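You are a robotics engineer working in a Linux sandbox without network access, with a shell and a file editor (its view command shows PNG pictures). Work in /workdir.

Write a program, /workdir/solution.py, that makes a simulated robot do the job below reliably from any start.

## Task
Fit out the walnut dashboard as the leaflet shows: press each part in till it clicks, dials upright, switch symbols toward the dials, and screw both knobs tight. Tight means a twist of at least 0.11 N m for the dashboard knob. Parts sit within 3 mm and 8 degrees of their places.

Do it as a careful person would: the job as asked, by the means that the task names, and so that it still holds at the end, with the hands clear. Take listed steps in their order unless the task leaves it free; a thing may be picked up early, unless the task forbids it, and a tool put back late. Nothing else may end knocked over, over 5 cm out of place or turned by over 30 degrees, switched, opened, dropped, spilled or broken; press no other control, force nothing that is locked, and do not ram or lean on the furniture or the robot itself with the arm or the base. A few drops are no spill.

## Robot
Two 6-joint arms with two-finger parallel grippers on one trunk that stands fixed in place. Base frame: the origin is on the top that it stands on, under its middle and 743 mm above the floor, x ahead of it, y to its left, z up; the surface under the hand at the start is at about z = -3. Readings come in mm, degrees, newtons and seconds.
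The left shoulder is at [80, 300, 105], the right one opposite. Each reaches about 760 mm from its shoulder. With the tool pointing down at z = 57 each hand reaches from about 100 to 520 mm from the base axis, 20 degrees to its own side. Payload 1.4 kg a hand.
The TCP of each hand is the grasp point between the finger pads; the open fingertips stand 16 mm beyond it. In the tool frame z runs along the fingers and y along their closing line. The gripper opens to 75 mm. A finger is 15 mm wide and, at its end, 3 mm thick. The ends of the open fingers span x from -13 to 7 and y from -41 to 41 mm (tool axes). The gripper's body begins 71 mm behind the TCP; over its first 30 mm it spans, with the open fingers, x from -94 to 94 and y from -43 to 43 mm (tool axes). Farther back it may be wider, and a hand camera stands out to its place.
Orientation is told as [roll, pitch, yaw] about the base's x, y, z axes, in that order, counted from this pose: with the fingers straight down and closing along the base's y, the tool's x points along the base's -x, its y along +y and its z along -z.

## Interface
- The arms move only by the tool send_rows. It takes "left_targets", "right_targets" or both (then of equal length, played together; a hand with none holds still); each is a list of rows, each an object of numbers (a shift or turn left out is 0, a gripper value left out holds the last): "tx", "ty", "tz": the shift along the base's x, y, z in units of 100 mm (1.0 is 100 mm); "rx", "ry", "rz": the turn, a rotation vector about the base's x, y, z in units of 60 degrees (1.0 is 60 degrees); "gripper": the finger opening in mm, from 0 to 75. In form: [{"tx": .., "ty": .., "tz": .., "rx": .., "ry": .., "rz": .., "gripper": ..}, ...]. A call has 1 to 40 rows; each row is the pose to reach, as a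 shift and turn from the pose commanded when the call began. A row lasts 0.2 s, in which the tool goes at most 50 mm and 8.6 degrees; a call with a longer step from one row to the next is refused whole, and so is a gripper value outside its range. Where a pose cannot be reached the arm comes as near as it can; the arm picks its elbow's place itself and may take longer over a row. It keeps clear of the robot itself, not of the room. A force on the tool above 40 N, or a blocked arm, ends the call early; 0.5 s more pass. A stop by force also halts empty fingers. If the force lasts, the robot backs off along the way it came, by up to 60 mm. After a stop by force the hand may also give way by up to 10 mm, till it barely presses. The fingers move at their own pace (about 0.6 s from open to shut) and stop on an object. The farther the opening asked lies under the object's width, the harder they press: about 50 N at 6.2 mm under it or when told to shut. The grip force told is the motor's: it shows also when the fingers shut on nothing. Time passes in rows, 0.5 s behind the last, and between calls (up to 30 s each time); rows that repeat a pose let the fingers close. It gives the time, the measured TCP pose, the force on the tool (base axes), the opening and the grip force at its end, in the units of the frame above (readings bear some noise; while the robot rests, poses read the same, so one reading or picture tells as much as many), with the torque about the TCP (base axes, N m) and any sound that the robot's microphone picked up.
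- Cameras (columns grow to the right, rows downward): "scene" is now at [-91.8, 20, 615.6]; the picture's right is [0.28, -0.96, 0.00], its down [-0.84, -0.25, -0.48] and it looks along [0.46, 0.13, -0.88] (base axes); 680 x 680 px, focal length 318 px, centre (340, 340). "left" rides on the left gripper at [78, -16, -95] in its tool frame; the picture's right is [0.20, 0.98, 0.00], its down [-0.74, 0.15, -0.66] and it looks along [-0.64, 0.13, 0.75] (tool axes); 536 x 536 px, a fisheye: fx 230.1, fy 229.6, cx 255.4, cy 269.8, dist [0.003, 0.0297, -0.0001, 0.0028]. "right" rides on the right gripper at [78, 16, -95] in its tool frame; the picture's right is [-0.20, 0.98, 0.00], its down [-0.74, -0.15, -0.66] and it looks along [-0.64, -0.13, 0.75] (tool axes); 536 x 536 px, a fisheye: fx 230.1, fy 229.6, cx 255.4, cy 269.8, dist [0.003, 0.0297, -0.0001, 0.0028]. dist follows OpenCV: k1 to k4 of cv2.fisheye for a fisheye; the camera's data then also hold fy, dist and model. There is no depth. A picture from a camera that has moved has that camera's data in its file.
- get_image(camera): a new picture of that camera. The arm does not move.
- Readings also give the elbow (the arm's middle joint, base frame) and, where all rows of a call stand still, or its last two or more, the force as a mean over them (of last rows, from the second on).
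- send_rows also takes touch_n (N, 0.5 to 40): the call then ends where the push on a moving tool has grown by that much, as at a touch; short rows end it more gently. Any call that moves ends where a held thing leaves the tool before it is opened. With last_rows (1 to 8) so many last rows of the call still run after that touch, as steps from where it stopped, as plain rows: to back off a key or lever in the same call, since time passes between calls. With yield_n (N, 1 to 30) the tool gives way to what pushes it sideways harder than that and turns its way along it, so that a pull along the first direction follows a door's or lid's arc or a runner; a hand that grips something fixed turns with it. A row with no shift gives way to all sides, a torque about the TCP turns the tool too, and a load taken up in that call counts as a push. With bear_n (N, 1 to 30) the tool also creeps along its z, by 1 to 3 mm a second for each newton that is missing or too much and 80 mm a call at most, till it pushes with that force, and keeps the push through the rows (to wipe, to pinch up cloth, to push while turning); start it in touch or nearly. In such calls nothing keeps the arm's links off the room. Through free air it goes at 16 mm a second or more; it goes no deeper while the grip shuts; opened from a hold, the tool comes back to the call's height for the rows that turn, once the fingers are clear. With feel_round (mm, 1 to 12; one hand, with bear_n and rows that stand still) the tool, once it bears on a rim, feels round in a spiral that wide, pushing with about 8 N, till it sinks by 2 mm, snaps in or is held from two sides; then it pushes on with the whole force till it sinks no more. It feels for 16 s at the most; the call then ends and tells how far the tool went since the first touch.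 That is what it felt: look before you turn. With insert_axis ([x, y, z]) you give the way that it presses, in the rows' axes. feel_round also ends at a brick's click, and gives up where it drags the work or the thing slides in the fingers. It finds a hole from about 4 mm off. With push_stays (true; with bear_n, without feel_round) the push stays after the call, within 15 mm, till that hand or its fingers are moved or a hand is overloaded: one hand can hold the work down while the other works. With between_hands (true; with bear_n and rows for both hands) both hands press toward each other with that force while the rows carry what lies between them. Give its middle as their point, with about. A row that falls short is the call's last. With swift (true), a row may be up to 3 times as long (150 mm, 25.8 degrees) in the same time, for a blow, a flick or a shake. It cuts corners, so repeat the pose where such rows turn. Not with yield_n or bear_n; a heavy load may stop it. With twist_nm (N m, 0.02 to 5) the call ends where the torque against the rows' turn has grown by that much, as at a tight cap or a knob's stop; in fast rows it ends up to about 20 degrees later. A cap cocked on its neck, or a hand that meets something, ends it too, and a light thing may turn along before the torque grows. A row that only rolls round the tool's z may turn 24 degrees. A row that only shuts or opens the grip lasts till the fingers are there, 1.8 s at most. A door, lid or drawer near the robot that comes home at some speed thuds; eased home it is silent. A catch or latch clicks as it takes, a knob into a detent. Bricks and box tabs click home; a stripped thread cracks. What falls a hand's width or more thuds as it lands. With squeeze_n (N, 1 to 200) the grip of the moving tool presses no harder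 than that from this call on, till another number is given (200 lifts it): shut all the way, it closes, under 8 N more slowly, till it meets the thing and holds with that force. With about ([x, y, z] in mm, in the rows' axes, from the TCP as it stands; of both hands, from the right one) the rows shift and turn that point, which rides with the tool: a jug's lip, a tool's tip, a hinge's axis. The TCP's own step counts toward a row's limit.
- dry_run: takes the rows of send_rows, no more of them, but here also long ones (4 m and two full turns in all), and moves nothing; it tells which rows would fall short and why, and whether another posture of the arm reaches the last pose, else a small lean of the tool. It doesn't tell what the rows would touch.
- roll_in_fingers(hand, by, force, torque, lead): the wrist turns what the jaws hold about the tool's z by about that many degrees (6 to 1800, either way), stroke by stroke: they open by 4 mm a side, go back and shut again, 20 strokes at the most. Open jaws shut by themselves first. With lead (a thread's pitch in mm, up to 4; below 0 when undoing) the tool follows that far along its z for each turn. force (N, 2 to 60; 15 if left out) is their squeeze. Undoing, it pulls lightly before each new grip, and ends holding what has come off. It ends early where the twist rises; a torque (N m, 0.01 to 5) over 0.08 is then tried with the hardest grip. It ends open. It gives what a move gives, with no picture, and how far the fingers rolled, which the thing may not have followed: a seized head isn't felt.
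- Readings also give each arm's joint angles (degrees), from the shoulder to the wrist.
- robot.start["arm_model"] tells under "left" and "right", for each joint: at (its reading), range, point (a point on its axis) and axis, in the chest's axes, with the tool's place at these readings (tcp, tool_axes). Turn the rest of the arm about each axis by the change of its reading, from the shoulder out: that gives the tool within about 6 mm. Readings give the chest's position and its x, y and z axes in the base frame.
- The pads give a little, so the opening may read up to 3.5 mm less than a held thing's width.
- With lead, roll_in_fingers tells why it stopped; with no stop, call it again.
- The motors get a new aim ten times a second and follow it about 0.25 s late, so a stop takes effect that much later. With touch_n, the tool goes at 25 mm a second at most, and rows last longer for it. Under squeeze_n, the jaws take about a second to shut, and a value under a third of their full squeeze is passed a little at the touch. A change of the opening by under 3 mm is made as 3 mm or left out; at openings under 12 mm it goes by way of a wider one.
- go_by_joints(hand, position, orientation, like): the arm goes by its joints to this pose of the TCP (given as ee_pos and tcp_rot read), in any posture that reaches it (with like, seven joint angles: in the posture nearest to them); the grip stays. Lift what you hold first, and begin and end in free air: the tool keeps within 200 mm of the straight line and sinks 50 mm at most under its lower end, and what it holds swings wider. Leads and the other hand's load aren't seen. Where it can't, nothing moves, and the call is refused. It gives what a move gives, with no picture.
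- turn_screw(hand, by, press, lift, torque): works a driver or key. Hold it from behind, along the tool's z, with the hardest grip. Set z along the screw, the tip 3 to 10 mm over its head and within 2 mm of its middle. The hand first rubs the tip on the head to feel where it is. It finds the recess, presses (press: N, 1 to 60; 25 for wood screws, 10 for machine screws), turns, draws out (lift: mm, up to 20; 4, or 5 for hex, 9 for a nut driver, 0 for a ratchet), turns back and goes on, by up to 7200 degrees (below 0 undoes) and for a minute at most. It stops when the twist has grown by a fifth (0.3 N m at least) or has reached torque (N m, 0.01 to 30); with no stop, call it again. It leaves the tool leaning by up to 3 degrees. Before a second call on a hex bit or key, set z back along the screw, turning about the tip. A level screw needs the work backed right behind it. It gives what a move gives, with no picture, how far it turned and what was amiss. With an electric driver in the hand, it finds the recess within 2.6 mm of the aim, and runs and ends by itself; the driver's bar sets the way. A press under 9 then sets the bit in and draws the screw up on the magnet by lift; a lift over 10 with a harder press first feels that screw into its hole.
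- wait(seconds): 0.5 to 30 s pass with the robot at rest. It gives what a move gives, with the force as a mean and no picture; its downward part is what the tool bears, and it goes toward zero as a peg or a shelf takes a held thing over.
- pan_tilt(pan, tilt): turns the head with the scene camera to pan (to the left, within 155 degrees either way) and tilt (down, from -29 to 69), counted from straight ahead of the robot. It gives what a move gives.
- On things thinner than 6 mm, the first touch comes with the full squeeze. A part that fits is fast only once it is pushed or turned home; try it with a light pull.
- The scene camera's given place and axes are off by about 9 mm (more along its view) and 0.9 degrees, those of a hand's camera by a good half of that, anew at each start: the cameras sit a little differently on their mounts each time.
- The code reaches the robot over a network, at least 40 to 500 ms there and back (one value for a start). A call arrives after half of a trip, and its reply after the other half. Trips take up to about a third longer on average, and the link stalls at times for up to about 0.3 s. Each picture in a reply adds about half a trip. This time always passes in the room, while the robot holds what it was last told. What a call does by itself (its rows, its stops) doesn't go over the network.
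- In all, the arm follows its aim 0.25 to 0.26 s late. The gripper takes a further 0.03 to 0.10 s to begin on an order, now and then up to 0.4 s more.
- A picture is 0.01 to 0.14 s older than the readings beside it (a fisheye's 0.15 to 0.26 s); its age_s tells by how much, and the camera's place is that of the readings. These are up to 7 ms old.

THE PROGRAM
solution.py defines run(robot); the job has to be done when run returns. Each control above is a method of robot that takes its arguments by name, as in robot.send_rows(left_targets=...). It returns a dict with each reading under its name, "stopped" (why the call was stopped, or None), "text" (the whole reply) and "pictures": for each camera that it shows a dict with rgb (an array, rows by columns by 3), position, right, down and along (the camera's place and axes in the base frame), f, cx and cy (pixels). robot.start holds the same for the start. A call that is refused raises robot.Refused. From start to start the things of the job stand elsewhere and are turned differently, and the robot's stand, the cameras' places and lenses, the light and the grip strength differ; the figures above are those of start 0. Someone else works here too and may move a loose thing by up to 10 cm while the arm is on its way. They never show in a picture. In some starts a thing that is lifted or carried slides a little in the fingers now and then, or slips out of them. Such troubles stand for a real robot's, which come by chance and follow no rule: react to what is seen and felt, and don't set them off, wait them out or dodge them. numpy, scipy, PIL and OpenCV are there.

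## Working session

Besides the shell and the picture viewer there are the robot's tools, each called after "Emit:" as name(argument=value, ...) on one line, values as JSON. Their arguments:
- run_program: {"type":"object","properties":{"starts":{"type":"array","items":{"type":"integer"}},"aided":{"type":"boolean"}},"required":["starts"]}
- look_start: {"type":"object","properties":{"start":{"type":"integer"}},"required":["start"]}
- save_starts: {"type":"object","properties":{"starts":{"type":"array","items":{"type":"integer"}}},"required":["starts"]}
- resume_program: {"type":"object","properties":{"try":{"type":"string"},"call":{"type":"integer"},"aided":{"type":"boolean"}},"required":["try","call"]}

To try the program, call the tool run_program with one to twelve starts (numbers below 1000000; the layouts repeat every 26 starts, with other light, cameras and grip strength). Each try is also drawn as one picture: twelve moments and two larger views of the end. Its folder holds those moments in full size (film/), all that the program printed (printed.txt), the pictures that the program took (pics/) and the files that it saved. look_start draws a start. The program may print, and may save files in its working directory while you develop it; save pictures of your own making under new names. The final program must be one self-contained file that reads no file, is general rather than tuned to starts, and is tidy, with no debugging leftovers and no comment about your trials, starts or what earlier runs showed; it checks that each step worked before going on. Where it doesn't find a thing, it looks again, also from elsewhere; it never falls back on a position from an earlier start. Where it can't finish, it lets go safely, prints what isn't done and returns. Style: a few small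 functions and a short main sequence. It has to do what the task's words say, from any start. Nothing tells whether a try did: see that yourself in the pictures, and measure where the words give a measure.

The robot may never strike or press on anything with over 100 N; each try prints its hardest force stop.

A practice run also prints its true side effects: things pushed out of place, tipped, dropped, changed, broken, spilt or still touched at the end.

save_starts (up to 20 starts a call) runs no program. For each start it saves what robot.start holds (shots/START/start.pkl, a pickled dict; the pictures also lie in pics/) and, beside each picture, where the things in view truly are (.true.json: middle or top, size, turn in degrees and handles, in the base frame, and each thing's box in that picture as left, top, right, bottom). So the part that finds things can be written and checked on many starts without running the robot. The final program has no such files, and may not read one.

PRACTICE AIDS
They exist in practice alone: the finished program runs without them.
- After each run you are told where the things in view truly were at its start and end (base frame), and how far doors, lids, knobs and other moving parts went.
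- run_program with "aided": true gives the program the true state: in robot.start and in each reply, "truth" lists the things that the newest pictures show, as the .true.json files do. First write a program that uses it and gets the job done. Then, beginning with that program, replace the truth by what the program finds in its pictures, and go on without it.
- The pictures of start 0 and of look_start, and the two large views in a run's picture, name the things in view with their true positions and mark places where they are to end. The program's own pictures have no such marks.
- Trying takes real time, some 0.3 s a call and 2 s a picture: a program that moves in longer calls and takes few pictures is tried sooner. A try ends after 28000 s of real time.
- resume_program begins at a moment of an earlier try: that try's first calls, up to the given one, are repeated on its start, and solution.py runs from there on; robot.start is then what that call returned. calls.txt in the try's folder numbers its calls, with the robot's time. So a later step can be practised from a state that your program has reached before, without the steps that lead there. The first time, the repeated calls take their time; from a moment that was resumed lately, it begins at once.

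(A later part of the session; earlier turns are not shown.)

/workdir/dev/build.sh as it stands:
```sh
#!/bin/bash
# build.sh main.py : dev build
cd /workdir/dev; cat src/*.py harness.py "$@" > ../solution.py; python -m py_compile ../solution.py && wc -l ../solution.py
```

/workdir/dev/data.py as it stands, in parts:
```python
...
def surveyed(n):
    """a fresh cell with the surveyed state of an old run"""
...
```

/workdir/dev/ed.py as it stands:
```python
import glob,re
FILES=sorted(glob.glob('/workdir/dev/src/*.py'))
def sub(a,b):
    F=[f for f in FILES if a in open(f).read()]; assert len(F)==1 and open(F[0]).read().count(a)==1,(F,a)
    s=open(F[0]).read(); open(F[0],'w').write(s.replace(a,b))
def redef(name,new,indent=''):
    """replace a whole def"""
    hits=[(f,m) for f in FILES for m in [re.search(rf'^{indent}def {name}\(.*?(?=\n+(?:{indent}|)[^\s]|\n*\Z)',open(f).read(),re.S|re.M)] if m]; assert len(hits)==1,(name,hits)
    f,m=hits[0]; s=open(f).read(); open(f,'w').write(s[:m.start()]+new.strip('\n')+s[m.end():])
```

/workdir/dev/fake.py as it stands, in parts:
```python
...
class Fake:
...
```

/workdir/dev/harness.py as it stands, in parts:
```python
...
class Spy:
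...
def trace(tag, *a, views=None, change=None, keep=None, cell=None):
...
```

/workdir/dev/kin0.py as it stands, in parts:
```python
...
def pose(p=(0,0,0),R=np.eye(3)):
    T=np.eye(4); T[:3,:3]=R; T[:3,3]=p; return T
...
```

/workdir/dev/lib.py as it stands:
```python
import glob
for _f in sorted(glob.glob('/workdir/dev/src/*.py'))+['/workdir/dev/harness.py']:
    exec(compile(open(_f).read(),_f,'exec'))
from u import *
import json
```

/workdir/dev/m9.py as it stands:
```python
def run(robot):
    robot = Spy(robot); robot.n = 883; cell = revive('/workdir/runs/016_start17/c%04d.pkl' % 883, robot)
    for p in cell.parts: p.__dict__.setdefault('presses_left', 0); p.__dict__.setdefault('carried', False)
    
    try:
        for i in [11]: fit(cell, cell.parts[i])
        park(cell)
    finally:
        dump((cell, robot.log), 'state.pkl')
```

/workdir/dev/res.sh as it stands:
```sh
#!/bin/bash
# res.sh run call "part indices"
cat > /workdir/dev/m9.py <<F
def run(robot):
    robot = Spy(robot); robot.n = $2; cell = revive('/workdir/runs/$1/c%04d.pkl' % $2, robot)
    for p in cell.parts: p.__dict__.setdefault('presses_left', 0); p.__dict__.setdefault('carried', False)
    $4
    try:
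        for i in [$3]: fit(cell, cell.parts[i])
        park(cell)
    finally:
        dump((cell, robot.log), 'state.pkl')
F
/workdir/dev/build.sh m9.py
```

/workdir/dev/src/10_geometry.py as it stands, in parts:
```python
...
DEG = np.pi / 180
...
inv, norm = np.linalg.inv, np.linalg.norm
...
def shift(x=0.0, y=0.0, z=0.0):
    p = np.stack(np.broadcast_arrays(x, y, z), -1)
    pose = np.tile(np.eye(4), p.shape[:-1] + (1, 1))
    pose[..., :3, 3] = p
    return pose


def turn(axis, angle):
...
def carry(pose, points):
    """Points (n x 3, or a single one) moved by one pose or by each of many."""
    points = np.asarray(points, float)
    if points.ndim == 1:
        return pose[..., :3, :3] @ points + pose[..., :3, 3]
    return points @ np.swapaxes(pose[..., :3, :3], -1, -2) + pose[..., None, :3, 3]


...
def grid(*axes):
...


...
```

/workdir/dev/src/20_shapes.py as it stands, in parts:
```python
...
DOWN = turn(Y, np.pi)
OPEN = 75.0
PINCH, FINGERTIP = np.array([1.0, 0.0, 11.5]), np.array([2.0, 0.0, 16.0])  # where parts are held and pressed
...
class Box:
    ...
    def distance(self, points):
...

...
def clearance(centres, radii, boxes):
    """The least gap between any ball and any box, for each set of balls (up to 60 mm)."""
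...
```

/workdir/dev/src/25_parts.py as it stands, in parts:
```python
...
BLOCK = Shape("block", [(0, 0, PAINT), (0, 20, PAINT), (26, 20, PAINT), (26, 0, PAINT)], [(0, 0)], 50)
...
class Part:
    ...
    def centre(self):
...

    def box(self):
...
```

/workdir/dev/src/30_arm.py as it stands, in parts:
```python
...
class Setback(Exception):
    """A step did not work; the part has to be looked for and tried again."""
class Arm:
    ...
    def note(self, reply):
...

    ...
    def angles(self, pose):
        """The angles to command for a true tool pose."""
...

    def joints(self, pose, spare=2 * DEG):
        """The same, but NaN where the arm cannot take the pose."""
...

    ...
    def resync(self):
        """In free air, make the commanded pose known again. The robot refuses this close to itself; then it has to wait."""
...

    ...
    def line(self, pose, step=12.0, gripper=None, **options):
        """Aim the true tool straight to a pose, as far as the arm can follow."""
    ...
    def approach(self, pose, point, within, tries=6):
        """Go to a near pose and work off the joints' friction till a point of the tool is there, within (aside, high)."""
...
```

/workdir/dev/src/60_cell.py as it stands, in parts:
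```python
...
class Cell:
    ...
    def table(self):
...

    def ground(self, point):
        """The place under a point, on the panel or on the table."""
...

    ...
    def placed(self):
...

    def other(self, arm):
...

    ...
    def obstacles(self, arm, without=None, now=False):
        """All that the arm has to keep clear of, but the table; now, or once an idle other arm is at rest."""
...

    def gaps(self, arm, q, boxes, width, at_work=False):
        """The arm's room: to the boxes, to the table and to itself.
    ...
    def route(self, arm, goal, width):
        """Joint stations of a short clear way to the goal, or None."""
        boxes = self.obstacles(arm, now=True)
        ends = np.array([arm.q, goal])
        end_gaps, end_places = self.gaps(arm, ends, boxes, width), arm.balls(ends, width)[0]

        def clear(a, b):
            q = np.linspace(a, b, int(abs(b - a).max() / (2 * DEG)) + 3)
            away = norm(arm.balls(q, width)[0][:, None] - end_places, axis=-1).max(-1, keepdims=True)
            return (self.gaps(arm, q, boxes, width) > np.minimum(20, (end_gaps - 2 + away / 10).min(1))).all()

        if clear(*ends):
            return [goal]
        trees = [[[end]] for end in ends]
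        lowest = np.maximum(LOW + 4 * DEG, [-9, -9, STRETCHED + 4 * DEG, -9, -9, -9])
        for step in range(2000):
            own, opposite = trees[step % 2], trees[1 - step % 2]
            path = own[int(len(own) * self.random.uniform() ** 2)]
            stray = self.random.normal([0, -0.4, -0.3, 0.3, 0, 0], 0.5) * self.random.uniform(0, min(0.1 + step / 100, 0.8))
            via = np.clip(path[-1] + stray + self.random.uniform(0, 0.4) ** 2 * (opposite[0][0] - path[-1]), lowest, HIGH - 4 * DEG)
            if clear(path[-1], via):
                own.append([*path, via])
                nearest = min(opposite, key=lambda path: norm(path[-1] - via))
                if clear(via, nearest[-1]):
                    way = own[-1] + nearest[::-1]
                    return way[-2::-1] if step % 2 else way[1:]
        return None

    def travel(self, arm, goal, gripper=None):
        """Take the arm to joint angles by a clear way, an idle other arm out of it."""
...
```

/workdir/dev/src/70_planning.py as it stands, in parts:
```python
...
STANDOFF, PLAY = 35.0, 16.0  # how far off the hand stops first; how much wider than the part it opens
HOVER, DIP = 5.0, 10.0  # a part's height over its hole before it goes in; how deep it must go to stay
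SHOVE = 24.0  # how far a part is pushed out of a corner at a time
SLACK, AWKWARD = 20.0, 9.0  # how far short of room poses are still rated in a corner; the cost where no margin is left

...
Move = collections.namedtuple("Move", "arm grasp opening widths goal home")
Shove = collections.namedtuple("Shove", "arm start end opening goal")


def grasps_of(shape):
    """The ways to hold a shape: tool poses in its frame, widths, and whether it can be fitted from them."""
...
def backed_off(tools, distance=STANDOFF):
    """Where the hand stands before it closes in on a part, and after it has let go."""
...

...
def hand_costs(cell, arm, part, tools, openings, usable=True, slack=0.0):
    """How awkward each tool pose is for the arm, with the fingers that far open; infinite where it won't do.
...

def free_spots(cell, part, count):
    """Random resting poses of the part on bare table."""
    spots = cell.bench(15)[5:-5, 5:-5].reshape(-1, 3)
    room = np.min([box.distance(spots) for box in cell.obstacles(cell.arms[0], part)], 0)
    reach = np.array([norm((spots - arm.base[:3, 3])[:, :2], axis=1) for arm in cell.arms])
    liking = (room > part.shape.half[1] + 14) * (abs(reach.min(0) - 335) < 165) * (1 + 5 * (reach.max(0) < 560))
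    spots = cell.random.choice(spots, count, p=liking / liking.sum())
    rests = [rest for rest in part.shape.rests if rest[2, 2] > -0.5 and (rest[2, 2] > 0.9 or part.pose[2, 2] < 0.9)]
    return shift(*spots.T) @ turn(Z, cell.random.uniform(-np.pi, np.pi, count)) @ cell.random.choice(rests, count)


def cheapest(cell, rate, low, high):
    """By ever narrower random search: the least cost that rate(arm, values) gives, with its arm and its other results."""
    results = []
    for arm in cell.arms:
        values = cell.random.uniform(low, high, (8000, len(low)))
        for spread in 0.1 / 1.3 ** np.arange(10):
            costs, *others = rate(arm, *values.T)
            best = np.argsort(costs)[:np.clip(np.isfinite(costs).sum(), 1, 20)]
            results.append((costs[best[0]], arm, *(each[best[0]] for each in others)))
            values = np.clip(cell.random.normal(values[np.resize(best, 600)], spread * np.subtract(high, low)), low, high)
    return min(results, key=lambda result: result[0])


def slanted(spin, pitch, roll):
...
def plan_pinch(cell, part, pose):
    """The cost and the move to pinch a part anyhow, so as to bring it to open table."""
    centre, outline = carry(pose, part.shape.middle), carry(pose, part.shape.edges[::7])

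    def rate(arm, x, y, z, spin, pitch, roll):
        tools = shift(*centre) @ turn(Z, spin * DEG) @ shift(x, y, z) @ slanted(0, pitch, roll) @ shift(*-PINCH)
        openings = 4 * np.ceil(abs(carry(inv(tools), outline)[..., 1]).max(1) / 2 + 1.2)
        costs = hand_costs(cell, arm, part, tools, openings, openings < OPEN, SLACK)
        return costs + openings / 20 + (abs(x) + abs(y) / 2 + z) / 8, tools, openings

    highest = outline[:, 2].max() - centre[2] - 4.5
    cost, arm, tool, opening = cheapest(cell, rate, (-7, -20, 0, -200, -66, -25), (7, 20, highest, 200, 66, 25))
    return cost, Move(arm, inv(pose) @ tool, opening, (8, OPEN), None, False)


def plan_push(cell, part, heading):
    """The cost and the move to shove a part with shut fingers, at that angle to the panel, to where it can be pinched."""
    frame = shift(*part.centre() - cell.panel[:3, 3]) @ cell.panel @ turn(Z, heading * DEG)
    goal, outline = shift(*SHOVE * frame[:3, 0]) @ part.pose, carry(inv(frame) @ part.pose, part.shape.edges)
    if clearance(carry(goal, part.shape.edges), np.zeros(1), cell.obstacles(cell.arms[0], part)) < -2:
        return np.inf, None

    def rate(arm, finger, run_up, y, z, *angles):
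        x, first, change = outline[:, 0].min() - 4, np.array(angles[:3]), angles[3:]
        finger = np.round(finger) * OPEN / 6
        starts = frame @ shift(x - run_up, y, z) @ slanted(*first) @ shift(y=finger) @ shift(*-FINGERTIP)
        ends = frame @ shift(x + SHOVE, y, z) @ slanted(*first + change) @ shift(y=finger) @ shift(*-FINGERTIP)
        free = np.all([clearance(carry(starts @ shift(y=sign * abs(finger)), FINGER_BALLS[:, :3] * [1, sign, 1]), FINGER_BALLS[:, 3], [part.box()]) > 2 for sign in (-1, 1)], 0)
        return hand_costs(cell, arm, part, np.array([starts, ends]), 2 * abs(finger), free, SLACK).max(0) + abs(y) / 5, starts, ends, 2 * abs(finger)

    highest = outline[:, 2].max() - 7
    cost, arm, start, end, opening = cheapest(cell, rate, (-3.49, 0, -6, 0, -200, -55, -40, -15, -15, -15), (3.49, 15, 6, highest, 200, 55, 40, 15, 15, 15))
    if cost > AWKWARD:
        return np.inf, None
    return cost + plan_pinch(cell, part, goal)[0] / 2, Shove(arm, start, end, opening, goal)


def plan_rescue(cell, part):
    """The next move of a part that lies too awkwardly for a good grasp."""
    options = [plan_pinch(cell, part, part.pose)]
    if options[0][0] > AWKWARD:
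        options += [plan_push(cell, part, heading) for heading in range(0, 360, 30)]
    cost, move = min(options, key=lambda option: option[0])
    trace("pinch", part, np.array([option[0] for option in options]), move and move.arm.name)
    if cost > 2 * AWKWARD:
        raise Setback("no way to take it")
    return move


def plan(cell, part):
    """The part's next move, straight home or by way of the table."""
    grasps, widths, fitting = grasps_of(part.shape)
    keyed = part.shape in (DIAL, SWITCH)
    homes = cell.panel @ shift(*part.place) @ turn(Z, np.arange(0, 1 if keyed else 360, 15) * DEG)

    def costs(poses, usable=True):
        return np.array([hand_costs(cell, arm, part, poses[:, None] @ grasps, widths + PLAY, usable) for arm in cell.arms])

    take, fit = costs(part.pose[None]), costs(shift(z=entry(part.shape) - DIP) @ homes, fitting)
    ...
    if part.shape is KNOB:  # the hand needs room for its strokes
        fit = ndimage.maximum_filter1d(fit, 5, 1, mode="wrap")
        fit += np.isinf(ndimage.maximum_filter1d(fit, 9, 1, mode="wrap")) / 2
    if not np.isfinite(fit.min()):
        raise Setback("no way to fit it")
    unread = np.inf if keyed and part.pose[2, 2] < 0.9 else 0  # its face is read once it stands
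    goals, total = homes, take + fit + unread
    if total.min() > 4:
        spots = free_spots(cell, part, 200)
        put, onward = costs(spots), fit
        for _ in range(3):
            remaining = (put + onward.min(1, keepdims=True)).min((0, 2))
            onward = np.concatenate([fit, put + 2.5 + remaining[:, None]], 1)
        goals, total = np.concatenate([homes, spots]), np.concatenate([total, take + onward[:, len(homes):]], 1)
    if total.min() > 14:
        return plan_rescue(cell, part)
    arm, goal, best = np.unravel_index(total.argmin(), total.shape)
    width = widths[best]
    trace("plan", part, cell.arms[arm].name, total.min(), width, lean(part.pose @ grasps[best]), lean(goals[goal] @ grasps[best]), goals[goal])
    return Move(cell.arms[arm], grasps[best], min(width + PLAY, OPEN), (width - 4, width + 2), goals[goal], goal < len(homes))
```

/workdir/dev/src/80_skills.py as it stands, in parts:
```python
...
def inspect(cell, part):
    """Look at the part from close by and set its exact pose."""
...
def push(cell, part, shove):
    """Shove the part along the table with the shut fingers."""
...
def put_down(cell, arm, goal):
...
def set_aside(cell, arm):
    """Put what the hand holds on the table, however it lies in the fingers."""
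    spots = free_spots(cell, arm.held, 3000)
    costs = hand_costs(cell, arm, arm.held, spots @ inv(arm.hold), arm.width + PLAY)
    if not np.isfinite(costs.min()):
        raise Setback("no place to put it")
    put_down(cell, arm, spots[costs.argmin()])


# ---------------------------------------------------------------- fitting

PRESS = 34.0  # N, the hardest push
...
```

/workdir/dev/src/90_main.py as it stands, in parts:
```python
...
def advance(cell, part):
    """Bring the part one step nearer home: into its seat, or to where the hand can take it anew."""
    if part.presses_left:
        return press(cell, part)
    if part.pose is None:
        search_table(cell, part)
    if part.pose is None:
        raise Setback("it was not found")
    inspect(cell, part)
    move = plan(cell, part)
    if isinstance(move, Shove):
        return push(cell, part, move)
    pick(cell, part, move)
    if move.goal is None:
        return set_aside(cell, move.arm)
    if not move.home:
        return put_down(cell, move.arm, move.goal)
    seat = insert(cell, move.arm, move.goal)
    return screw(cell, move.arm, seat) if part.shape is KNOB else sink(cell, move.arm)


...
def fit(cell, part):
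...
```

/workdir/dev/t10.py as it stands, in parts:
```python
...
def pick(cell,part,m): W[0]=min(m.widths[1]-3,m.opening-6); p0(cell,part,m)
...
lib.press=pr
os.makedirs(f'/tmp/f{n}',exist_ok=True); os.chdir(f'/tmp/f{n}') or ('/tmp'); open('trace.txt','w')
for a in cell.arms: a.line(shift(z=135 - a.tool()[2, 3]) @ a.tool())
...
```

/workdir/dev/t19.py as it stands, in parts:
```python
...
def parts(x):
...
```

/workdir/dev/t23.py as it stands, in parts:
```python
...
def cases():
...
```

```bash
cd /workdir/dev; cat > e7.py <<'E'
from ed import *
redef('plan_push','''
def plan_pusher(cell, arm, part):
    """The cost and the move to take a part so that its stem stands out beyond the fingertips."""
    grasps, widths, _ = grasps_of(part.shape)
    costs = hand_costs(cell, arm, part, part.pose @ grasps, widths + PLAY)
    costs += widths / 10 - carry(inv(grasps), [0, 0, part.shape.bottom])[:, 2] / 4
    best = costs.argmin()
    return costs[best], regular_move(arm, grasps[best], widths[best], part.pose, False)


def plan_shove(cell, arm, part, heading):
    """The cost, the tool poses and the outcome of shoving a part with the held one, at that angle to the panel."""
    frame = shift(*cell.ground(part.centre()) - cell.panel[:3, 3]) @ cell.panel @ turn(Z, heading * DEG)
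    goal, boxes = shift(*SHOVE * frame[:3, 0]) @ part.pose, cell.obstacles(arm, part)
    if clearance(carry(goal, part.shape.edges), np.zeros(1), boxes) < -2:
        return np.inf, None, None
    shape = arm.held.shape
    stem, tip = carry(arm.hold, shape.edges[shape.edges[:, 2] < 0][::11]), carry(arm.hold, [0, 0, shape.bottom])
    behind = carry(inv(frame) @ part.pose, part.shape.edges)[:, 0].min() - shape.r[2]

    def rate(_, run_up, y, *angles):
        share = np.array([[0], [0.5], [1]])
        tools = (frame @ shift(behind + share * SHOVE + (share - 1) * run_up, y)
                 @ slanted(*(angles[i] + share * angles[i + 3] for i in range(3))) @ shift(*-tip))
        tools[..., 2, 3] += frame[2, 3] + 4 - carry(tools, stem)[..., 2].min(-1)
        free = np.minimum(clearance(carry(tools, stem), np.zeros(1), boxes), part.box().distance(carry(tools[0], stem)).min(1)) > 2
        return hand_costs(cell, arm, part, tools, arm.width, free, SLACK).max(0) + abs(y) / 5, tools.swapaxes(0, 1)

    cost, _, tools = cheapest(cell, [arm], rate, (2, -6, -200, -55, -40, -25, -20, -20), (20, 6, 200, 55, 40, 25, 20, 20))
    return (cost + min(plan_pinch(cell, part, goal)[0], 50) / 2 if cost < AWKWARD else np.inf), tools, goal
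''')
redef('plan_rescue','XXX'); sub('XXX\n\n\n','')
sub("def cheapest(cell, rate, low, high):","def cheapest(cell, arms, rate, low, high):")
sub('''    for arm in cell.arms:
        values = cell.random''','''    for arm in arms:
        values = cell.random''')
sub("cheapest(cell, rate, (-7,","cheapest(cell, cell.arms, rate, (-7,")
sub('''        return plan_rescue(cell, part)
''','''        cost, move = plan_pinch(cell, part, part.pose)
        trace("pinch", part, cost, move.arm.name)
        return move if cost < AWKWARD + len(part.mishaps) else None
''')
sub('''"""The part's next move, straight home or by way of the table."""''','''"""The part's next move, straight home or by way of the table; None if the fingers cannot get round it."""''')
sub('''    width = widths[best]
''','')
sub("total.min(), width, lean","total.min(), widths[best], lean")
sub("    return Move(cell.arms[arm], grasps[best], min(width + PLAY, OPEN), (width - 4, width + 2), goals[goal], goal < len(homes))","    return regular_move(cell.arms[arm], grasps[best], widths[best], goals[goal], goal < len(homes))")
sub('''Shove = collections.namedtuple("Shove", "arm start end opening goal")
''','''

def regular_move(arm, grasp, width, goal, home):
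    return Move(arm, grasp, min(width + PLAY, OPEN), (width - 4, width + 2), goal, home)
''')
sub("SHOVE = 24.0","SHOVE = 36.0"); sub("SLACK, AWKWARD = 20.0, 9.0","SLACK, AWKWARD = 20.0, 6.5")
redef('push','XXX'); sub('XXX\n\n\n','')
sub('''# ---------------------------------------------------------------- fitting
''','''def shove(cell, part):
    """Push a part out of its corner, with another loose part as a longer finger."""
    arm = min(cell.arms, key=lambda arm: norm(arm.base[:3, 3] - part.centre()))
    loose = [other for other in cell.placed() if not other.done and other is not part and other.shape is not BLOCK]
    if not loose:
        raise Setback("no way to take it")
    pusher = min(loose, key=lambda other: plan_pusher(cell, arm, other)[0])
    inspect(cell, pusher)
    cost, move = plan_pusher(cell, arm, pusher)
    if not np.isfinite(cost):
        raise Setback("nothing to push it with")
    pick(cell, pusher, move)
    options = [plan_shove(cell, arm, part, heading) for heading in range(0, 360, 20)]
    cost, tools, goal = min(options, key=lambda option: option[0])
    trace("shove", part, pusher.name, np.array([option[0] for option in options]))
    if not np.isfinite(cost):
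        raise Setback("no way to push it")
    cell.travel(arm, arm.joints(backed_off(tools[0])))
    for tool in (backed_off(tools[0]), *tools):
        miss = arm.approach(tool, carry(arm.hold, [0, 0, pusher.shape.bottom]), (2, 2), 3)
        trace("push", part, miss, arm.force, cell.gaps(arm, arm.joints(tool), cell.obstacles(arm, part), arm.width, True), arm.joints(tool) / DEG)
    part.pose = goal
    arm.line(backed_off(tools[-1]))
    put_down(cell, arm, move.goal)


# ---------------------------------------------------------------- fitting
''')
sub('''    if isinstance(move, Shove):
        return push(cell, part, move)''','''    if move is None:
        return shove(cell, part)''')
sub("shape.edges[shape.edges[:, 2] < 0][::11]","shape.edges[shape.edges[:, 2] < shape.middle[2]][::11]")
E
python e7.py; cat > t43.py <<'E'
# corridor cases offline
import sys; sys.argv=['',8]
src=open('t10.py').read().split("os.makedirs")[0]; exec(src)
from t23 import cases
def more():
    yield from cases()
    for n,i in ((5,10),(7,14),(10,9)):
        c,V=surveyed(n)
        for p in c.parts[:i]: p.pose=c.panel@shift(*p.place)
        yield n,c,c.parts[i]
os.chdir('/tmp/f')
for run,c,p in more():
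    r=Spy(Fake(8)); c.robot=r; open('trace.txt','w'); t=time.time()
    for x in c.parts: x.presses_left=0; x.mishaps=[]; x.done=c.parts.index(x)<c.parts.index(p)
    for a in c.arms: a.robot=r; a.note(r.start); a.resync(); a.line(shift(z=135 - a.tool()[2, 3]) @ a.tool())
    print(run,p.name,p.centre()); fit(c,p)
    print(''.join(l for l in open('trace.txt') if l.split()[1] in('pinch','shove','push','SETBACK','plan')),int(time.time()-t),'s')
E
python t43.py 2>&1 | tail -70
```

```text
51 shove red switch chrome lighter [inf inf inf inf inf inf inf inf inf 18.1 15.6 inf inf inf inf inf inf inf]
53 push red switch [0. -0. 0.] [0.1 -0.6 -0.3] [18.6 48.5 21. ] [-79.6 -4.7 130.9 83.1 -6.3 84.8]
54 push red switch [-0. -0. 0.] [0.1 -0.6 -0.3] [14.7 15.4 3.7] [-79.2 -2.7 137.5 74.5 -6.5 85.1]
55 push red switch [-0. -0. -0.] [0.1 -0.6 -0.3] [12.4 12.1 3. ] [-78.7 3. 137.3 76.4 -6.3 80.9]
56 push red switch [-0. -0. -0.] [0.1 -0.6 -0.3] [5.6 8.7 1.4] [-77. 9. 137.4 77.6 -5.8 77.5]
69 pinch red switch 26.18 right
81 shove red switch chrome lighter [10. 16.4 inf inf inf inf inf inf inf 10.2 inf inf inf inf inf inf inf 11.8]
83 push red switch [0. 0. -0.] [0.1 -0.6 -0.3] [22.1 57.1 10.6] [58.3 -30.3 140. 74.6 27.8 55.8]
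84 push red switch [0.2 -0.3 0. ] [0.1 -0.6 -0.3] [6.5 24.4 3.8] [54.7 -29.6 147.2 64.7 27.8 51.7]
85 push red switch [-0. 0. -0.] [0.1 -0.6 -0.3] [3.2 22.9 0.5] [49.2 -29.5 148.1 66.5 28.8 49. ]
86 push red switch [-0. 0. -0.] [0.1 -0.6 -0.3] [-1. 21.5 -1.1] [42.8 -29.3 149.2 67.2 30.3 45.3]
99 pinch red switch 13.38 right
111 shove red switch chrome lighter [inf 8.2 inf inf inf inf inf inf 19.2 20.1 20.3 inf inf inf inf inf inf inf]
114 push red switch [0. 0. 0.] [0.1 -0.6 -0.3] [12.6 52.9 2.3] [-51.2 -20.8 139.7 83.5 -33. -64.3]
115 push red switch [-0. 0. 0.] [0.1 -0.6 -0.3] [-2.9 21.3 -2.7] [-47.5 -20.1 146.6 73.7 -34.2 -60.2]
116 push red switch [-0.1 -0.3 0. ] [0.1 -0.6 -0.3] [-1.4 22.9 -1.2] [-56.9 -23. 146.4 72.7 -34.2 -61.6]
117 push red switch [-0. -0. -0.] [0.1 -0.6 -0.3] [0.1 24.3 -2.9] [-64.6 -25.9 146.7 70.1 -34.9 -60.7]
130 pinch red switch 6.74 right
142 shove red switch chrome lighter [7.3 inf inf inf inf inf inf inf inf 9.3 9.2 inf inf inf inf inf inf 6. ]
144 push red switch [0. -0. 0.] [0.1 -0.6 -0.3] [9.8 37.7 7. ] [-79.2 5.8 134. 84.1 -10.9 77.1]
145 push red switch [-0. 0. 0.] [0.1 -0.6 -0.3] [1.6 7.2 0.6] [-78.4 8.5 139.8 75.4 -11.5 77.7]
146 push red switch [0.1 -0. 0. ] [0.1 -0.6 -0.3] [1.9 13.4 5.5] [-73. 2.5 136.1 76.9 -4.4 82.5]
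147 push red switch [0.1 -0. 0. ] [0.1 -0.6 -0.3] [2.9 19.1 2.4] [-67.2 -3.1 134.2 76.3 3.6 85.5]
160 pinch red switch 4.37 right
180 plan red switch right 4.19 33.60 -35 48 [211. -612. 13.7] tilt 0
198 plan red switch right 0.50 24.80 0 0 [231.2 -206.9 60.7] tilt 0
 105 s
8 blue lamp [ 163.   -310.      6.53]
NOROUTE right [ 14.91 -29.82 138.9   77.1    8.55  25.3 ] [-70.27 -24.95 141.3   40.84 -20.64 -42.09] [15.64 11.84 -3.73 44.88  9.39 27.19]
blue lamp: no clear way
NOROUTE right [ 14.91 -29.82 138.9   77.1    8.55  25.3 ] [ 77.67  15.48 104.76  27.91  -1.49  -0.66] [15.64 11.84 -3.73 58.58  9.39 60.  ]
blue lamp: no clear way
9 pinch blue lamp 71.78 right
21 shove blue lamp chrome lighter [15.5 inf inf inf inf inf inf inf inf inf 11.5 inf inf inf inf inf 30.7 17.6]
23 push blue lamp [0. -0. -0.] [0.1 -0.6 -0.3] [11.2 52.1 2.6] [1. -35.3 141.2 73.9 16.3 37. ]
24 push blue lamp [-0.1 -0.4 -0. ] [0.1 -0.6 -0.3] [-4.8 17.7 -4.4] [-1.2 -34.5 148.7 64.9 16.3 34.6]
25 push blue lamp [0.1 0.4 0. ] [0.1 -0.6 -0.3] [-4.8 20.6 -4.5] [5.5 -32.9 147.9 67.1 12.2 28.6]
26 push blue lamp [0. -0. -0.] [0.1 -0.6 -0.3] [-4.8 23.3 -5. ] [14. -28.9 146.4 68.5 8.7 24.3]
27 SETBACK blue lamp no clear way
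27 SETBACK blue lamp no clear way
39 pinch blue lamp 12.19 right
53 shove blue lamp chrome lighter [28.5 28.8 inf inf inf inf inf inf 8.5 7.7 7. 7. 8. inf inf inf 28.2 26.7]
55 push blue lamp [0. -0. 0.] [0.1 -0.6 -0.3] [9.7 53.7 11.4] [39.4 -27. 140.1 79.4 23.3 40.4]
56 push blue lamp [-0. -0. 0.] [0.1 -0.6 -0.3] [-0.3 20.5 -0.7] [36.5 -26.3 147.4 70.1 23.9 37.4]
57 push blue lamp [-0. 0.4 0. ] [0.1 -0.6 -0.3] [0.6 23.1 4.8] [40.8 -23.6 145.2 70.2 18.7 34.1]
58 push blue lamp [-0. -0. -0.] [0.1 -0.6 -0.3] [2.8 25. 4.5] [44.4 -19.6 142.6 69.8 13.7 30.6]
71 pinch blue lamp 4.46 right
91 plan blue lamp right 4.99 18.00 1 1 [25.7 -572.4 6.2] tilt 79
112 plan blue lamp right 1.45 18.00 -34 44 [285.9 -245.7 65.5] tilt 0
 121 s
8 blue switch [ 158.82 -386.72    9.27]
9 pinch blue switch 4.78 right
29 plan blue switch right 7.26 33.60 40 -43 [93.2 -640.8 15.9] tilt 0
48 plan blue switch right 3.27 33.60 4 4 [206.2 -578.7 15.9] tilt 0
67 plan blue switch right 0.42 24.80 0 0 [251. -140.9 62.9] tilt 0
 6 s
5 blue switch [ 179.87 -331.99    9.79]
9 plan blue switch right 7.31 33.60 -7 -7 [143.2 -3.2 9.7] tilt 84
30 plan blue switch right 4.72 33.60 48 -35 [184.4 -80.4 16.5] tilt 0
48 plan blue switch right 0.61 33.60 4 4 [271.3 -4.7 63.5] tilt 0
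 4 s
7 chrome lighter [ 170.63 -325.87   11.93]
9 pinch chrome lighter 2.90 right
30 plan chrome lighter right 3.91 26.60 39 -43 [98.8 -558.5 20.2] tilt 0
49 plan chrome lighter right 0.26 26.60 4 4 [309.7 -383.5 66.5] tilt 0
 14 s
10 white switch [ 158.5  -266.29   11.54]
9 plan white switch left 4.69 33.60 44 -39 [67.6 478.9 18.2] tilt 0
29 plan white switch left 0.34 24.80 0 0 [245.3 296.1 65.2] tilt 0
 2 s
```

```bash
cd /workdir/dev; python - <<'E'
from ed import *
sub("def rate(_, run_up, y, *angles):","def rate(_, run_up, y, z, *angles):")
sub("frame[2, 3] + 4 - carry","frame[2, 3] + z - carry")
sub("    behind = carry(inv(frame) @ part.pose, part.shape.edges)[:, 0].min() - shape.r[2]\n","    outline = carry(inv(frame) @ part.pose, part.shape.edges)\n    behind, highest = outline[:, 0].min() - shape.r[2], max(outline[:, 2].max() - 12, 5)\n")
sub("(2, -6, -200, -55, -40, -25, -20, -20), (20, 6, 200,","(2, -6, 4, -200, -55, -40, -25, -20, -20), (20, 6, highest, 200,")
E
cat > t44.py <<'E'
from t23 import *
for run,c,p in cases():
    if p.name!=sys.argv[1]: continue
    p.mishaps=[]; a=c.arms[1]; a.held=c.parts[14]; a.width=26
    for pitch in (-40,-20,0,20,40):
        a.hold=inv(shift(z=7)@turn(Y,pitch*DEG)@DOWN@shift(*-PINCH))
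        for h in (0,180,190):
            cost,T,goal=plan_shove(c,a,p,h)
            if T is None: print(pitch,h,'blocked'); continue
            print(p.name,pitch,h,round(cost,1),hand_costs(c,a,p,T,26,True,20),*c.gaps(a,a.joints(T),c.obstacles(a,p),26,True)[:,::2].round(),(a.joints(T[1])/DEG).round())
E
python t44.py "red switch" > /tmp/o1 2>&1 & python t44.py "blue lamp" > /tmp/o2 2>&1; wait; tail -n 16 /tmp/o1 /tmp/o2
```

```text
==> /tmp/o1 <==
red switch -40 0 10.8 [1.53 1.79 1.96] [6. 5.] [3. 2.] [1. 1.] [ 44. -33. 146.  68.  27.  51.]
red switch -40 180 inf [5.79 6.66 6.86] [-1. -5.] [-3. -5.] [-4. -5.] [-51. -33. 148.  71. -35. -60.]
red switch -40 190 inf [7.04 6.32 8.7 ] [-6. -0.] [-5. -4.] [-6. -5.] [-52. -28. 145.  65. -13.  19.]
red switch -20 0 15.6 [1.05 1.39 1.71] [6. 4.] [4. 2.] [1. 5.] [ 33. -35. 145.  67.  18.  39.]
red switch -20 180 7.4 [2.33 3.1  3.5 ] [-1. -0.] [-1. -2.] [-2. -2.] [-42. -31. 145.  71. -27. -55.]
red switch -20 190 6.9 [2.53 2.7  2.67] [-0.  2.] [-1.  0.] [-1. -1.] [-50. -28. 145.  73. -32. -61.]
red switch 0 0 16.0 [1.48 1.63 1.83] [ 3. 10.] [4. 7.] [4. 5.] [ 39. -24. 143.  69.  19.  40.]
red switch 0 180 6.6 [2.13 2.09 2.49] [-1. -0.] [-0.  1.] [ 0. -1.] [-32. -28. 142.  72. -19. -45.]
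red switch 0 190 6.9 [2.37 2.43 2.48] [-0.  3.] [-1. -0.] [-1. -0.] [-35. -27. 143.  73. -21. -49.]
red switch 20 0 18.1 [1.26 1.47 1.58] [10. 13.] [6. 5.] [4. 5.] [ 38. -23. 142.  71.  17.  36.]
red switch 20 180 6.8 [2.55 2.6  2.69] [ 1. 11.] [1. 4.] [1. 1.] [-54. -15. 141.  76. -26. -56.]
red switch 20 190 6.5 [2.33 2.65 2.72] [8. 2.] [4. 1.] [2. 1.] [-56. -20. 143.  76. -29. -57.]
red switch 40 0 16.5 [2.16 2.13 2.47] [-0.  1.] [-0.  0.] [1. 1.] [ 27. -20. 141.  72.  11.  30.]
red switch 40 180 6.3 [2.54 2.45 2.24] [-0.  3.] [-0.  1.] [1. 0.] [ 20. -25. 145.  73.  18.  37.]
red switch 40 190 6.4 [2.44 2.91 2.89] [0. 3.] [-0. -1.] [-1. -1.] [-43. -19. 142.  74. -21. -50.]

==> /tmp/o2 <==
blue lamp -40 0 14.6 [2.31 2.44 2.94] [-2.  3.] [-2.  1.] [-2. -2.] [ 21. -42. 148.  63.  19.  37.]
blue lamp -40 180 13.9 [4.42 4.14 3.78] [-4. -4.] [-3. -4.] [-4. -0.] [  0. -47. 150.  63.  16.  29.]
blue lamp -40 190 11.5 [3.89 4.88 5.26] [-3. -1.] [-4. -4.] [-4. -3.] [-46. -36. 148.  69. -30. -59.]
blue lamp -20 0 13.3 [2.44 2.46 2.67] [7. 2.] [2. 5.] [1. 1.] [ 53. -25. 146.  68.  32.  47.]
blue lamp -20 180 7.2 [2.39 2.56 2.62] [-2. -1.] [-2. -2.] [-2. -2.] [ -1. -44. 149.  64.  14.  29.]
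blue lamp -20 190 8.8 [4.09 3.25 4.05] [-3. -3.] [-3. -2.] [-3. -1.] [ 16. -42. 149.  66.  23.  42.]
blue lamp 0 0 14.5 [1.48 1.55 1.93] [ 3. 11.] [4. 9.] [2. 2.] [ 34. -31. 146.  67.  22.  36.]
blue lamp 0 180 11.8 [3.12 2.87 2.97] [-1. -1.] [-0.  4.] [-1.  2.] [ 34. -28. 147.  70.  28.  41.]
blue lamp 0 190 7.8 [2.94 2.97 2.88] [-3. -2.] [-3. -2.] [-2. -3.] [  1. -43. 148.  65.  14.  29.]
blue lamp 20 0 26.7 [1.45 1.59 1.57] [4. 7.] [2. 3.] [2. 2.] [ 30. -29. 145.  69.  18.  37.]
blue lamp 20 180 7.4 [2.19 2.   1.95] [-0. -0.] [-0.  5.] [-0.  5.] [ 10. -31. 146.  68.  16.  30.]
blue lamp 20 190 8.3 [3.29 2.69 2.49] [-2. -1.] [-1.  2.] [-1.  5.] [ 23. -30. 147.  69.  22.  38.]
blue lamp 40 0 17.5 [2.22 2.47 2.39] [-1.  1.] [-1. -1.] [-1. -1.] [ 18. -30. 146.  68.  12.  29.]
blue lamp 40 180 7.7 [2.9  2.17 3.  ] [-2.  3.] [-1. -1.] [-1. -1.] [ -2. -29. 145.  68.  10.  26.]
blue lamp 40 190 11.0 [3.27 2.95 2.95] [-2.  0.] [-2. -0.] [-2. -1.] [ 12. -32. 147.  68.  16.  31.]
```

```bash
cd /workdir/dev; python - <<'E'
from ed import *
sub("SHOVE = 36.0","SHOVE = 48.0")
sub("for heading in range(0, 360, 20)]","for heading in grid(range(0, 360, 90), (-8, 0, 8)).sum(1)]")
sub("        def clear(a, b):","        def clear(a, b, step=0):\n            \"\"\"From tight ends the room has to grow along the way; less steeply, the longer the search has lasted.\"\"\"")
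sub("(end_gaps - 2 + away / 10)","(end_gaps - 2 + away / (10 + step / 40))")
sub("if clear(path[-1], via):","if clear(path[-1], via, step):"); sub("if clear(via, nearest[-1]):","if clear(via, nearest[-1], step):")
redef('cheapest','''
def cheapest(cell, arms, rate, low, high):
    """By ever narrower random search: the least cost that rate(arm, values) gives, with its arm and its other results."""
    results = []
    for arm in 3 * arms:
        values = cell.random.uniform(low, high, (4000, len(low)))
        for spread in 0.1 / 1.25 ** np.arange(12):
            costs, *others = rate(arm, *values.T)
            best = np.argsort(costs)[:np.clip(np.isfinite(costs).sum(), 1, 10)]
            results.append((costs[best[0]], arm, *(each[best[0]] for each in others)))
            values = np.clip(cell.random.normal(values[np.resize(best, 300)], spread * np.subtract(high, low)), low, high)
    return min(results, key=lambda result: result[0])
''')
E
python t43.py 2>&1 | tail -70 | grep -v " plan "
```

```text
 9 s
016_start17 red switch [ 153.04 -302.81    6.99]
9 pinch red switch 21.07 right
21 shove red switch chrome lighter [9.3 9.2 inf inf inf inf inf inf inf inf inf inf]
23 push red switch [0. 0. -0.] [0.1 -0.6 -0.3] [11.3 67.9 18.2] [45.1 -29.1 136.2 74.7 23.6 51.6]
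24 push red switch [0.2 -0.4 -0. ] [0.1 -0.6 -0.3] [-2.3 34.6 11.8] [42.2 -28.4 143.5 65.3 23.6 48.4]
25 push red switch [-0. 0. -0.] [0.1 -0.6 -0.3] [-2. 33.7 5.9] [38.7 -32.7 146.4 67.2 27.4 47.8]
26 push red switch [-0. 0. -0.] [0.1 -0.6 -0.3] [-2. 32.7 -1.8] [33.9 -37.2 149.2 68.1 31.3 45.8]
39 pinch red switch 10.00 right
51 shove red switch chrome lighter [inf 7.9 inf inf inf inf inf 13.1 18.5 inf inf inf]
53 push red switch [0. 0. 0.] [0.1 -0.6 -0.3] [9.1 62.7 0.9] [-60.3 -26.9 140.1 85. -38.8 -76.3]
54 push red switch [-0. 0. 0.] [0.1 -0.6 -0.3] [-3.2 31.8 -3.4] [-55.5 -27.3 147.2 74.7 -40. -70.5]
55 push red switch [-0.1 -0.4 -0. ] [0.1 -0.6 -0.3] [1.1 32. -1.3] [-69. -25.3 146.4 74.9 -40.5 -74.4]
56 push red switch [-0. -0. 0.] [0.1 -0.6 -0.3] [8.7 32.2 -2.5] [-79.7 -23.5 145.6 73.2 -41.7 -74.9]
69 pinch red switch 4.77 right
 66 s
8 blue lamp [ 163.   -310.      6.53]
9 pinch blue lamp 68.04 right
21 shove blue lamp chrome lighter [9.7 inf inf inf inf inf 11.3 9.9 9.4 inf inf inf]
23 push blue lamp [0. -0. -0.] [0.1 -0.6 -0.3] [5.7 53.3 8.4] [-1.7 -34.7 140.9 74.1 16.4 32.1]
24 push blue lamp [-0.2 -0.4 -0. ] [0.1 -0.6 -0.3] [-3.9 19. -0.6] [-4. -33.9 148.4 65.2 16.4 29.7]
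25 push blue lamp [0.1 0.4 0. ] [0.1 -0.6 -0.3] [-4.2 22.3 -2.2] [4.6 -32.5 147.4 67.1 10.9 25.4]
26 push blue lamp [-0. -0. -0.] [0.1 -0.6 -0.3] [-4.2 25.3 -4.5] [13.7 -27.9 145.4 67.5 5.7 21.6]
39 pinch blue lamp 6.66 right
51 shove blue lamp chrome lighter [27. 27. 26.7 inf inf inf 5.1 4.5 4.3 inf inf inf]
53 push blue lamp [0. -0. -0.] [0.1 -0.6 -0.3] [12.3 54.6 9. ] [35.7 -27.8 139.4 78.3 18.1 34.6]
54 push blue lamp [0. -0.4 0. ] [0.1 -0.6 -0.3] [0. 20.7 0.3] [33.6 -26.9 146.8 69.3 18.5 32.3]
55 push blue lamp [-0.1 0.4 0. ] [0.1 -0.6 -0.3] [2.2 23.5 1. ] [36. -24.3 144.4 68.2 12.3 29.1]
56 push blue lamp [-0. 0. -0.] [0.1 -0.6 -0.3] [2. 26.2 5.7] [37.7 -20.6 141.6 66.8 6.2 25.6]
69 pinch blue lamp 3.32 left
 129 s
8 blue switch [ 158.82 -386.72    9.27]
blue switch: no place to put it
blue switch: no place to put it
blue switch: no place to put it
blue switch: no place to put it
blue switch: no place to put it
blue switch: no place to put it
blue switch: no place to put it
blue switch: no place to put it
9 pinch blue switch 4.66 right
17 SETBACK blue switch no place to put it
17 SETBACK blue switch no place to put it
17 SETBACK blue switch no place to put it
17 SETBACK blue switch no place to put it
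17 SETBACK blue switch no place to put it
17 SETBACK blue switch no place to put it
17 SETBACK blue switch no place to put it
17 SETBACK blue switch no place to put it
 4 s
5 blue switch [ 179.87 -331.99    9.79]
 4 s
7 chrome lighter [ 170.63 -325.87   11.93]
9 pinch chrome lighter 2.84 right
 19 s
10 white switch [ 158.5  -266.29   11.54]
 2 s
```

```bash
cd /workdir/dev; python -c "import scipy;print(scipy.__version__)"; cat > t45.py <<'E'
from t23 import *
import lib
C0=lib.cheapest
def mk(n0,pop,its):
  def de(cell,arms,rate,low,high):
    results=[]
    for arm in arms:
        values=cell.random.uniform(low,high,(n0,len(low))); costs=rate(arm,*values.T)[0]
        best=np.argsort(costs)[:pop]; values,costs=values[best],costs[best]
        for _ in range(its):
            good=values[cell.random.choice(np.argsort(costs)[:pop//8],pop)]
            trial=np.clip(values+cell.random.uniform(.3,.9,(pop,1))*(good-values+cell.random.permutation(values)-cell.random.permutation(values)),low,high)
            new=rate(arm,*trial.T)[0]; values[new<costs]=trial[new<costs]; costs=np.minimum(costs,new)
        c,*o=rate(arm,*values[[costs.argmin()]].T); results.append((c[0],arm,*(x[0] for x in o)))
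    return min(results,key=lambda r:r[0])
  return de
def mk2(n0,pop,its):
  def es(cell,arms,rate,low,high):
    results=[]
    for arm in arms:
        values=cell.random.uniform(low,high,(n0,len(low))); costs=rate(arm,*values.T)[0]
        for k in range(its):
            best=np.argsort(costs)[:max(1,int(40*(1-k/its)**2))]; values,costs=values[best],costs[best]
            trial=np.clip(cell.random.normal(values,.07*.2**(k/its*1.5)*np.subtract(high,low),(pop//len(best),*values.shape)),low,high)
            new=rate(arm,*trial.reshape(-1,len(low)).T)[0].reshape(trial.shape[:2]); j=new.argmin(0); i=np.arange(len(j)); b=new[j,i]<costs
            values[b]=trial[j,i][b]; costs[b]=new[j,i][b]
        c,*o=rate(arm,*values[[costs.argmin()]].T); results.append((c[0],arm,*(x[0] for x in o)))
    return min(results,key=lambda r:r[0])
  return es
PP=lib.plan_pinch; lib.AWKWARD=100
for run,c,p in cases():
    if p.name!=sys.argv[1]: continue
    p.mishaps=[]; a=c.arms[1]
    for name,f in (('cem',C0),('de',mk(6000,200,50)),('es',mk2(6000,320,30))):
        lib.cheapest=f; t=time.time(); a.held=None
        print(name,np.array([PP(c,p,shift(y=36)@p.pose)[0] for _ in range(4)]),round((time.time()-t)/4,1),end=' ')
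        lib.plan_pinch=lambda *a:(0,0); t=time.time(); a.held=c.parts[14]; a.width=26
        for pitch in (-40,40):
            a.hold=inv(shift(z=7)@turn(Y,pitch*DEG)@DOWN@shift(*-PINCH))
            print(np.array([plan_shove(c,a,p,180)[0] for _ in range(4)]),end=' ')
        print(round((time.time()-t)/8,1))
E
python t45.py "red switch" > /tmp/o1 2>&1 & python t45.py "blue lamp" > /tmp/o2 2>&1; wait; tail -n 16 /tmp/o1 /tmp/o2
```

```text
1.16.1
==> /tmp/o1 <==
cem [7.09 7.44 7.08 7.14] 3.4 [5.6  5.7  4.63 6.2 ] [2.92 2.25 2.77 2.71] 6.0
de [7.92 7.2  7.31 7.03] 5.0 [10.21  6.97  6.78 10.5 ] [3.02 2.51 2.6  3.2 ] 3.2
es [7.   7.41 7.26 7.46] 3.2 [5.74 6.29 5.51 5.5 ] [2.67 2.13 2.56 3.49] 5.3

==> /tmp/o2 <==
cem [11.25  9.33  9.16  8.93] 4.9 [5.26 5.18 5.07 5.01] [2.89 2.89 3.48 2.45] 6.3
de [11.77 18.94 13.38 14.29] 7.1 [ 7.62 10.05  7.85  6.4 ] [2.99 3.18 3.74 3.32] 4.2
es [ 9.69 10.76 10.13 10.51] 4.7 [5.52 5.24 5.7  5.66] [3.01 2.72 3.28 3.11] 4.0
```

```bash
cd /workdir/dev; python - <<'E'
from ed import *
sub("carry(inv(grasps), [0, 0, part.shape.bottom])[:, 2] / 4","carry(inv(grasps), [0, 0, part.shape.bottom]) @ [-0.08, 0, 0.25]")
sub("def free_spots(cell, part, count):","def free_spots(cell, part, rests, count):")
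sub('''    rests = [rest for rest in part.shape.rests if rest[2, 2] > -0.5 and (rest[2, 2] > 0.9 or part.pose[2, 2] < 0.9)]
''','')
sub('''        spots = free_spots(cell, part, 200)
''','''        rests = [rest for rest in part.shape.rests if rest[2, 2] > (0.9 if part.pose[2, 2] > 0.9 else -0.5)]
        spots = free_spots(cell, part, rests, 200)
''')
sub('''    spots = free_spots(cell, arm.held, 3000)
    costs = hand_costs(cell, arm, arm.held, spots @ inv(arm.hold), arm.width + PLAY)
''','''    spots = free_spots(cell, arm.held, arm.held.shape.rests, 3000)
    costs = hand_costs(cell, arm, arm.held, shift(z=3) @ spots @ inv(arm.hold), arm.width + PLAY, slack=1) - spots[:, 2, 2]
''')
E
python t43.py 2>&1 | tail -70 | grep -v " plan "; ./res.sh 016_start17 883 11
```

```text
016_start16 yellow switch [ 139.29 -259.43    8.3 ]
9 pinch yellow switch 4.35 right
 10 s
016_start17 red switch [ 153.04 -302.81    6.99]
9 pinch red switch 21.07 right
21 shove red switch chrome lighter [8.5 8.4 inf inf inf inf inf 7.2 8. inf inf inf]
23 push red switch [0. -0. -0.] [0.1 -0.6 -0.3] [12. 61.3 5. ] [13.1 -26.3 138.5 81.1 19.1 40. ]
24 push red switch [-0.2 -0.4 -0. ] [0.1 -0.6 -0.3] [-2.5 27.6 -1.7] [10.5 -25.5 145.9 72. 19.6 37.2]
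25 push red switch [0. -0. 0.] [0.1 -0.6 -0.3] [-1.7 33.6 -3.3] [6. -20.4 142.1 72.1 8.5 25. ]
26 push red switch [0. -0. 0.] [0.1 -0.6 -0.3] [-3.7 38.4 1.1] [3.3 -11.1 137.7 73.1 -1.7 16. ]
40 pinch red switch 6.39 right
 57 s
8 blue lamp [ 163.   -310.      6.53]
9 pinch blue lamp 68.04 right
21 shove blue lamp chrome lighter [9.7 inf inf inf inf inf 11.3 9.9 9.4 inf inf inf]
23 push blue lamp [0. -0. -0.] [0.1 -0.6 -0.3] [5.7 53.3 8.4] [-1.7 -34.7 140.9 74.1 16.4 32.1]
24 push blue lamp [-0.2 -0.4 -0. ] [0.1 -0.6 -0.3] [-3.9 19. -0.6] [-4. -33.9 148.4 65.2 16.4 29.7]
25 push blue lamp [0.1 0.4 0. ] [0.1 -0.6 -0.3] [-4.2 22.3 -2.2] [4.6 -32.5 147.4 67.1 10.9 25.4]
26 push blue lamp [-0. -0. -0.] [0.1 -0.6 -0.3] [-4.2 25.3 -4.5] [13.7 -27.9 145.4 67.5 5.7 21.6]
39 pinch blue lamp 6.66 right
51 shove blue lamp chrome lighter [27. 27. 26.7 inf inf inf 5.1 4.5 4.3 inf inf inf]
53 push blue lamp [0. -0. -0.] [0.1 -0.6 -0.3] [12.3 54.6 9. ] [35.7 -27.8 139.4 78.3 18.1 34.6]
54 push blue lamp [0. -0.4 0. ] [0.1 -0.6 -0.3] [0. 20.7 0.3] [33.6 -26.9 146.8 69.3 18.5 32.3]
55 push blue lamp [-0.1 0.4 0. ] [0.1 -0.6 -0.3] [2.2 23.5 1. ] [36. -24.3 144.4 68.2 12.3 29.1]
56 push blue lamp [-0. 0. -0.] [0.1 -0.6 -0.3] [2. 26.2 5.7] [37.7 -20.6 141.6 66.8 6.2 25.6]
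69 pinch blue lamp 3.32 left
 136 s
8 blue switch [ 158.82 -386.72    9.27]
9 pinch blue switch 4.66 right
 9 s
5 blue switch [ 179.87 -331.99    9.79]
 4 s
7 chrome lighter [ 170.63 -325.87   11.93]
9 pinch chrome lighter 2.84 right
 21 s
10 white switch [ 158.5  -266.29   11.54]
 2 s
1707 ../solution.py
```

Emit:
resume_program(try="016_start17", call=883, aided=true)

```text
start 17: the program ran to its end; ended at 2932 s after 428 calls; force stops 0; side effects: none; picture: runs/019_start17/film.png
truly, at the start (base frame, mm): oil dial gauge middle [278.0, 116.0, 16.0], turned 0.0 degrees; water dial gauge middle [34.0, 128.0, 16.0], turned -168.0 degrees; fuel dial gauge middle [427.0, 130.0, 16.0], turned 112.0 degrees; amps dial gauge middle [214.0, 309.0, 16.0], turned 28.0 degrees; air vent middle [550.0, 32.0, 16.0], turned 72.0 degrees; air vent middle [437.0, -133.0, 16.0], turned -140.0 degrees; lights switch middle [240.0, -504.0, 6.0], turned 67.0 degrees; wipers switch middle [473.0, -601.0, 6.0], turned 55.0 degrees; hazard switch middle [150.0, -300.0, 6.0], turned 52.0 degrees; fan switch middle [166.0, -659.0, 6.0], turned 177.0 degrees; fog switch middle [305.0, -670.0, 6.0], turned 67.0 degrees; green warning lamp middle [35.0, -423.0, 3.0], turned -142.0 degrees; red warning lamp middle [97.0, -458.0, 3.0], turned -85.0 degrees; blue warning lamp middle [441.0, -227.0, 3.0], turned -39.0 degrees; cigar lighter middle [89.0, -658.0, 7.0], turned 16.0 degrees; dashboard knob middle [153.0, -529.0, 7.0], turned -126.0 degrees
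truly, at the end (base frame, mm): oil dial gauge middle [347.0, -102.0, 54.0], turned -96.0 degrees; water dial gauge middle [339.0, -177.0, 54.0], turned -96.0 degrees; fuel dial gauge middle [331.0, -253.0, 54.0], turned -95.0 degrees; amps dial gauge middle [323.0, -328.0, 54.0], turned -95.0 degrees; air vent middle [356.0, -26.0, 54.0], turned 66.0 degrees; air vent middle [315.0, -404.0, 54.0], turned -177.0 degrees; lights switch middle [241.0, -104.0, 61.0], turned -96.0 degrees; wipers switch middle [235.0, -154.0, 61.0], turned -96.0 degrees; hazard switch middle [146.0, -315.0, 6.0], turned 73.0 degrees; fan switch middle [166.0, -659.0, 6.0], turned 177.0 degrees; fog switch middle [305.0, -670.0, 6.0], turned 67.0 degrees; green warning lamp middle [282.0, -159.0, 64.0], turned -119.0 degrees; red warning lamp middle [277.0, -209.0, 64.0], turned -112.0 degrees; blue warning lamp middle [271.0, -258.0, 64.0], turned -175.0 degrees; dashboard knob middle [449.0, -515.0, 7.0], turned -33.0 degrees; drilled block middle [375.0, -576.0, 7.0], turned -96.0 degrees
red switch: the arm was stopped on its way
red switch: it is not where it was seen
red switch: it is not where it was seen
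red switch: it is not where it was seen
red switch: it is not where it was seen
red switch: no way to push it
red switch: no way to push it
red switch: it is not where it was seen
```

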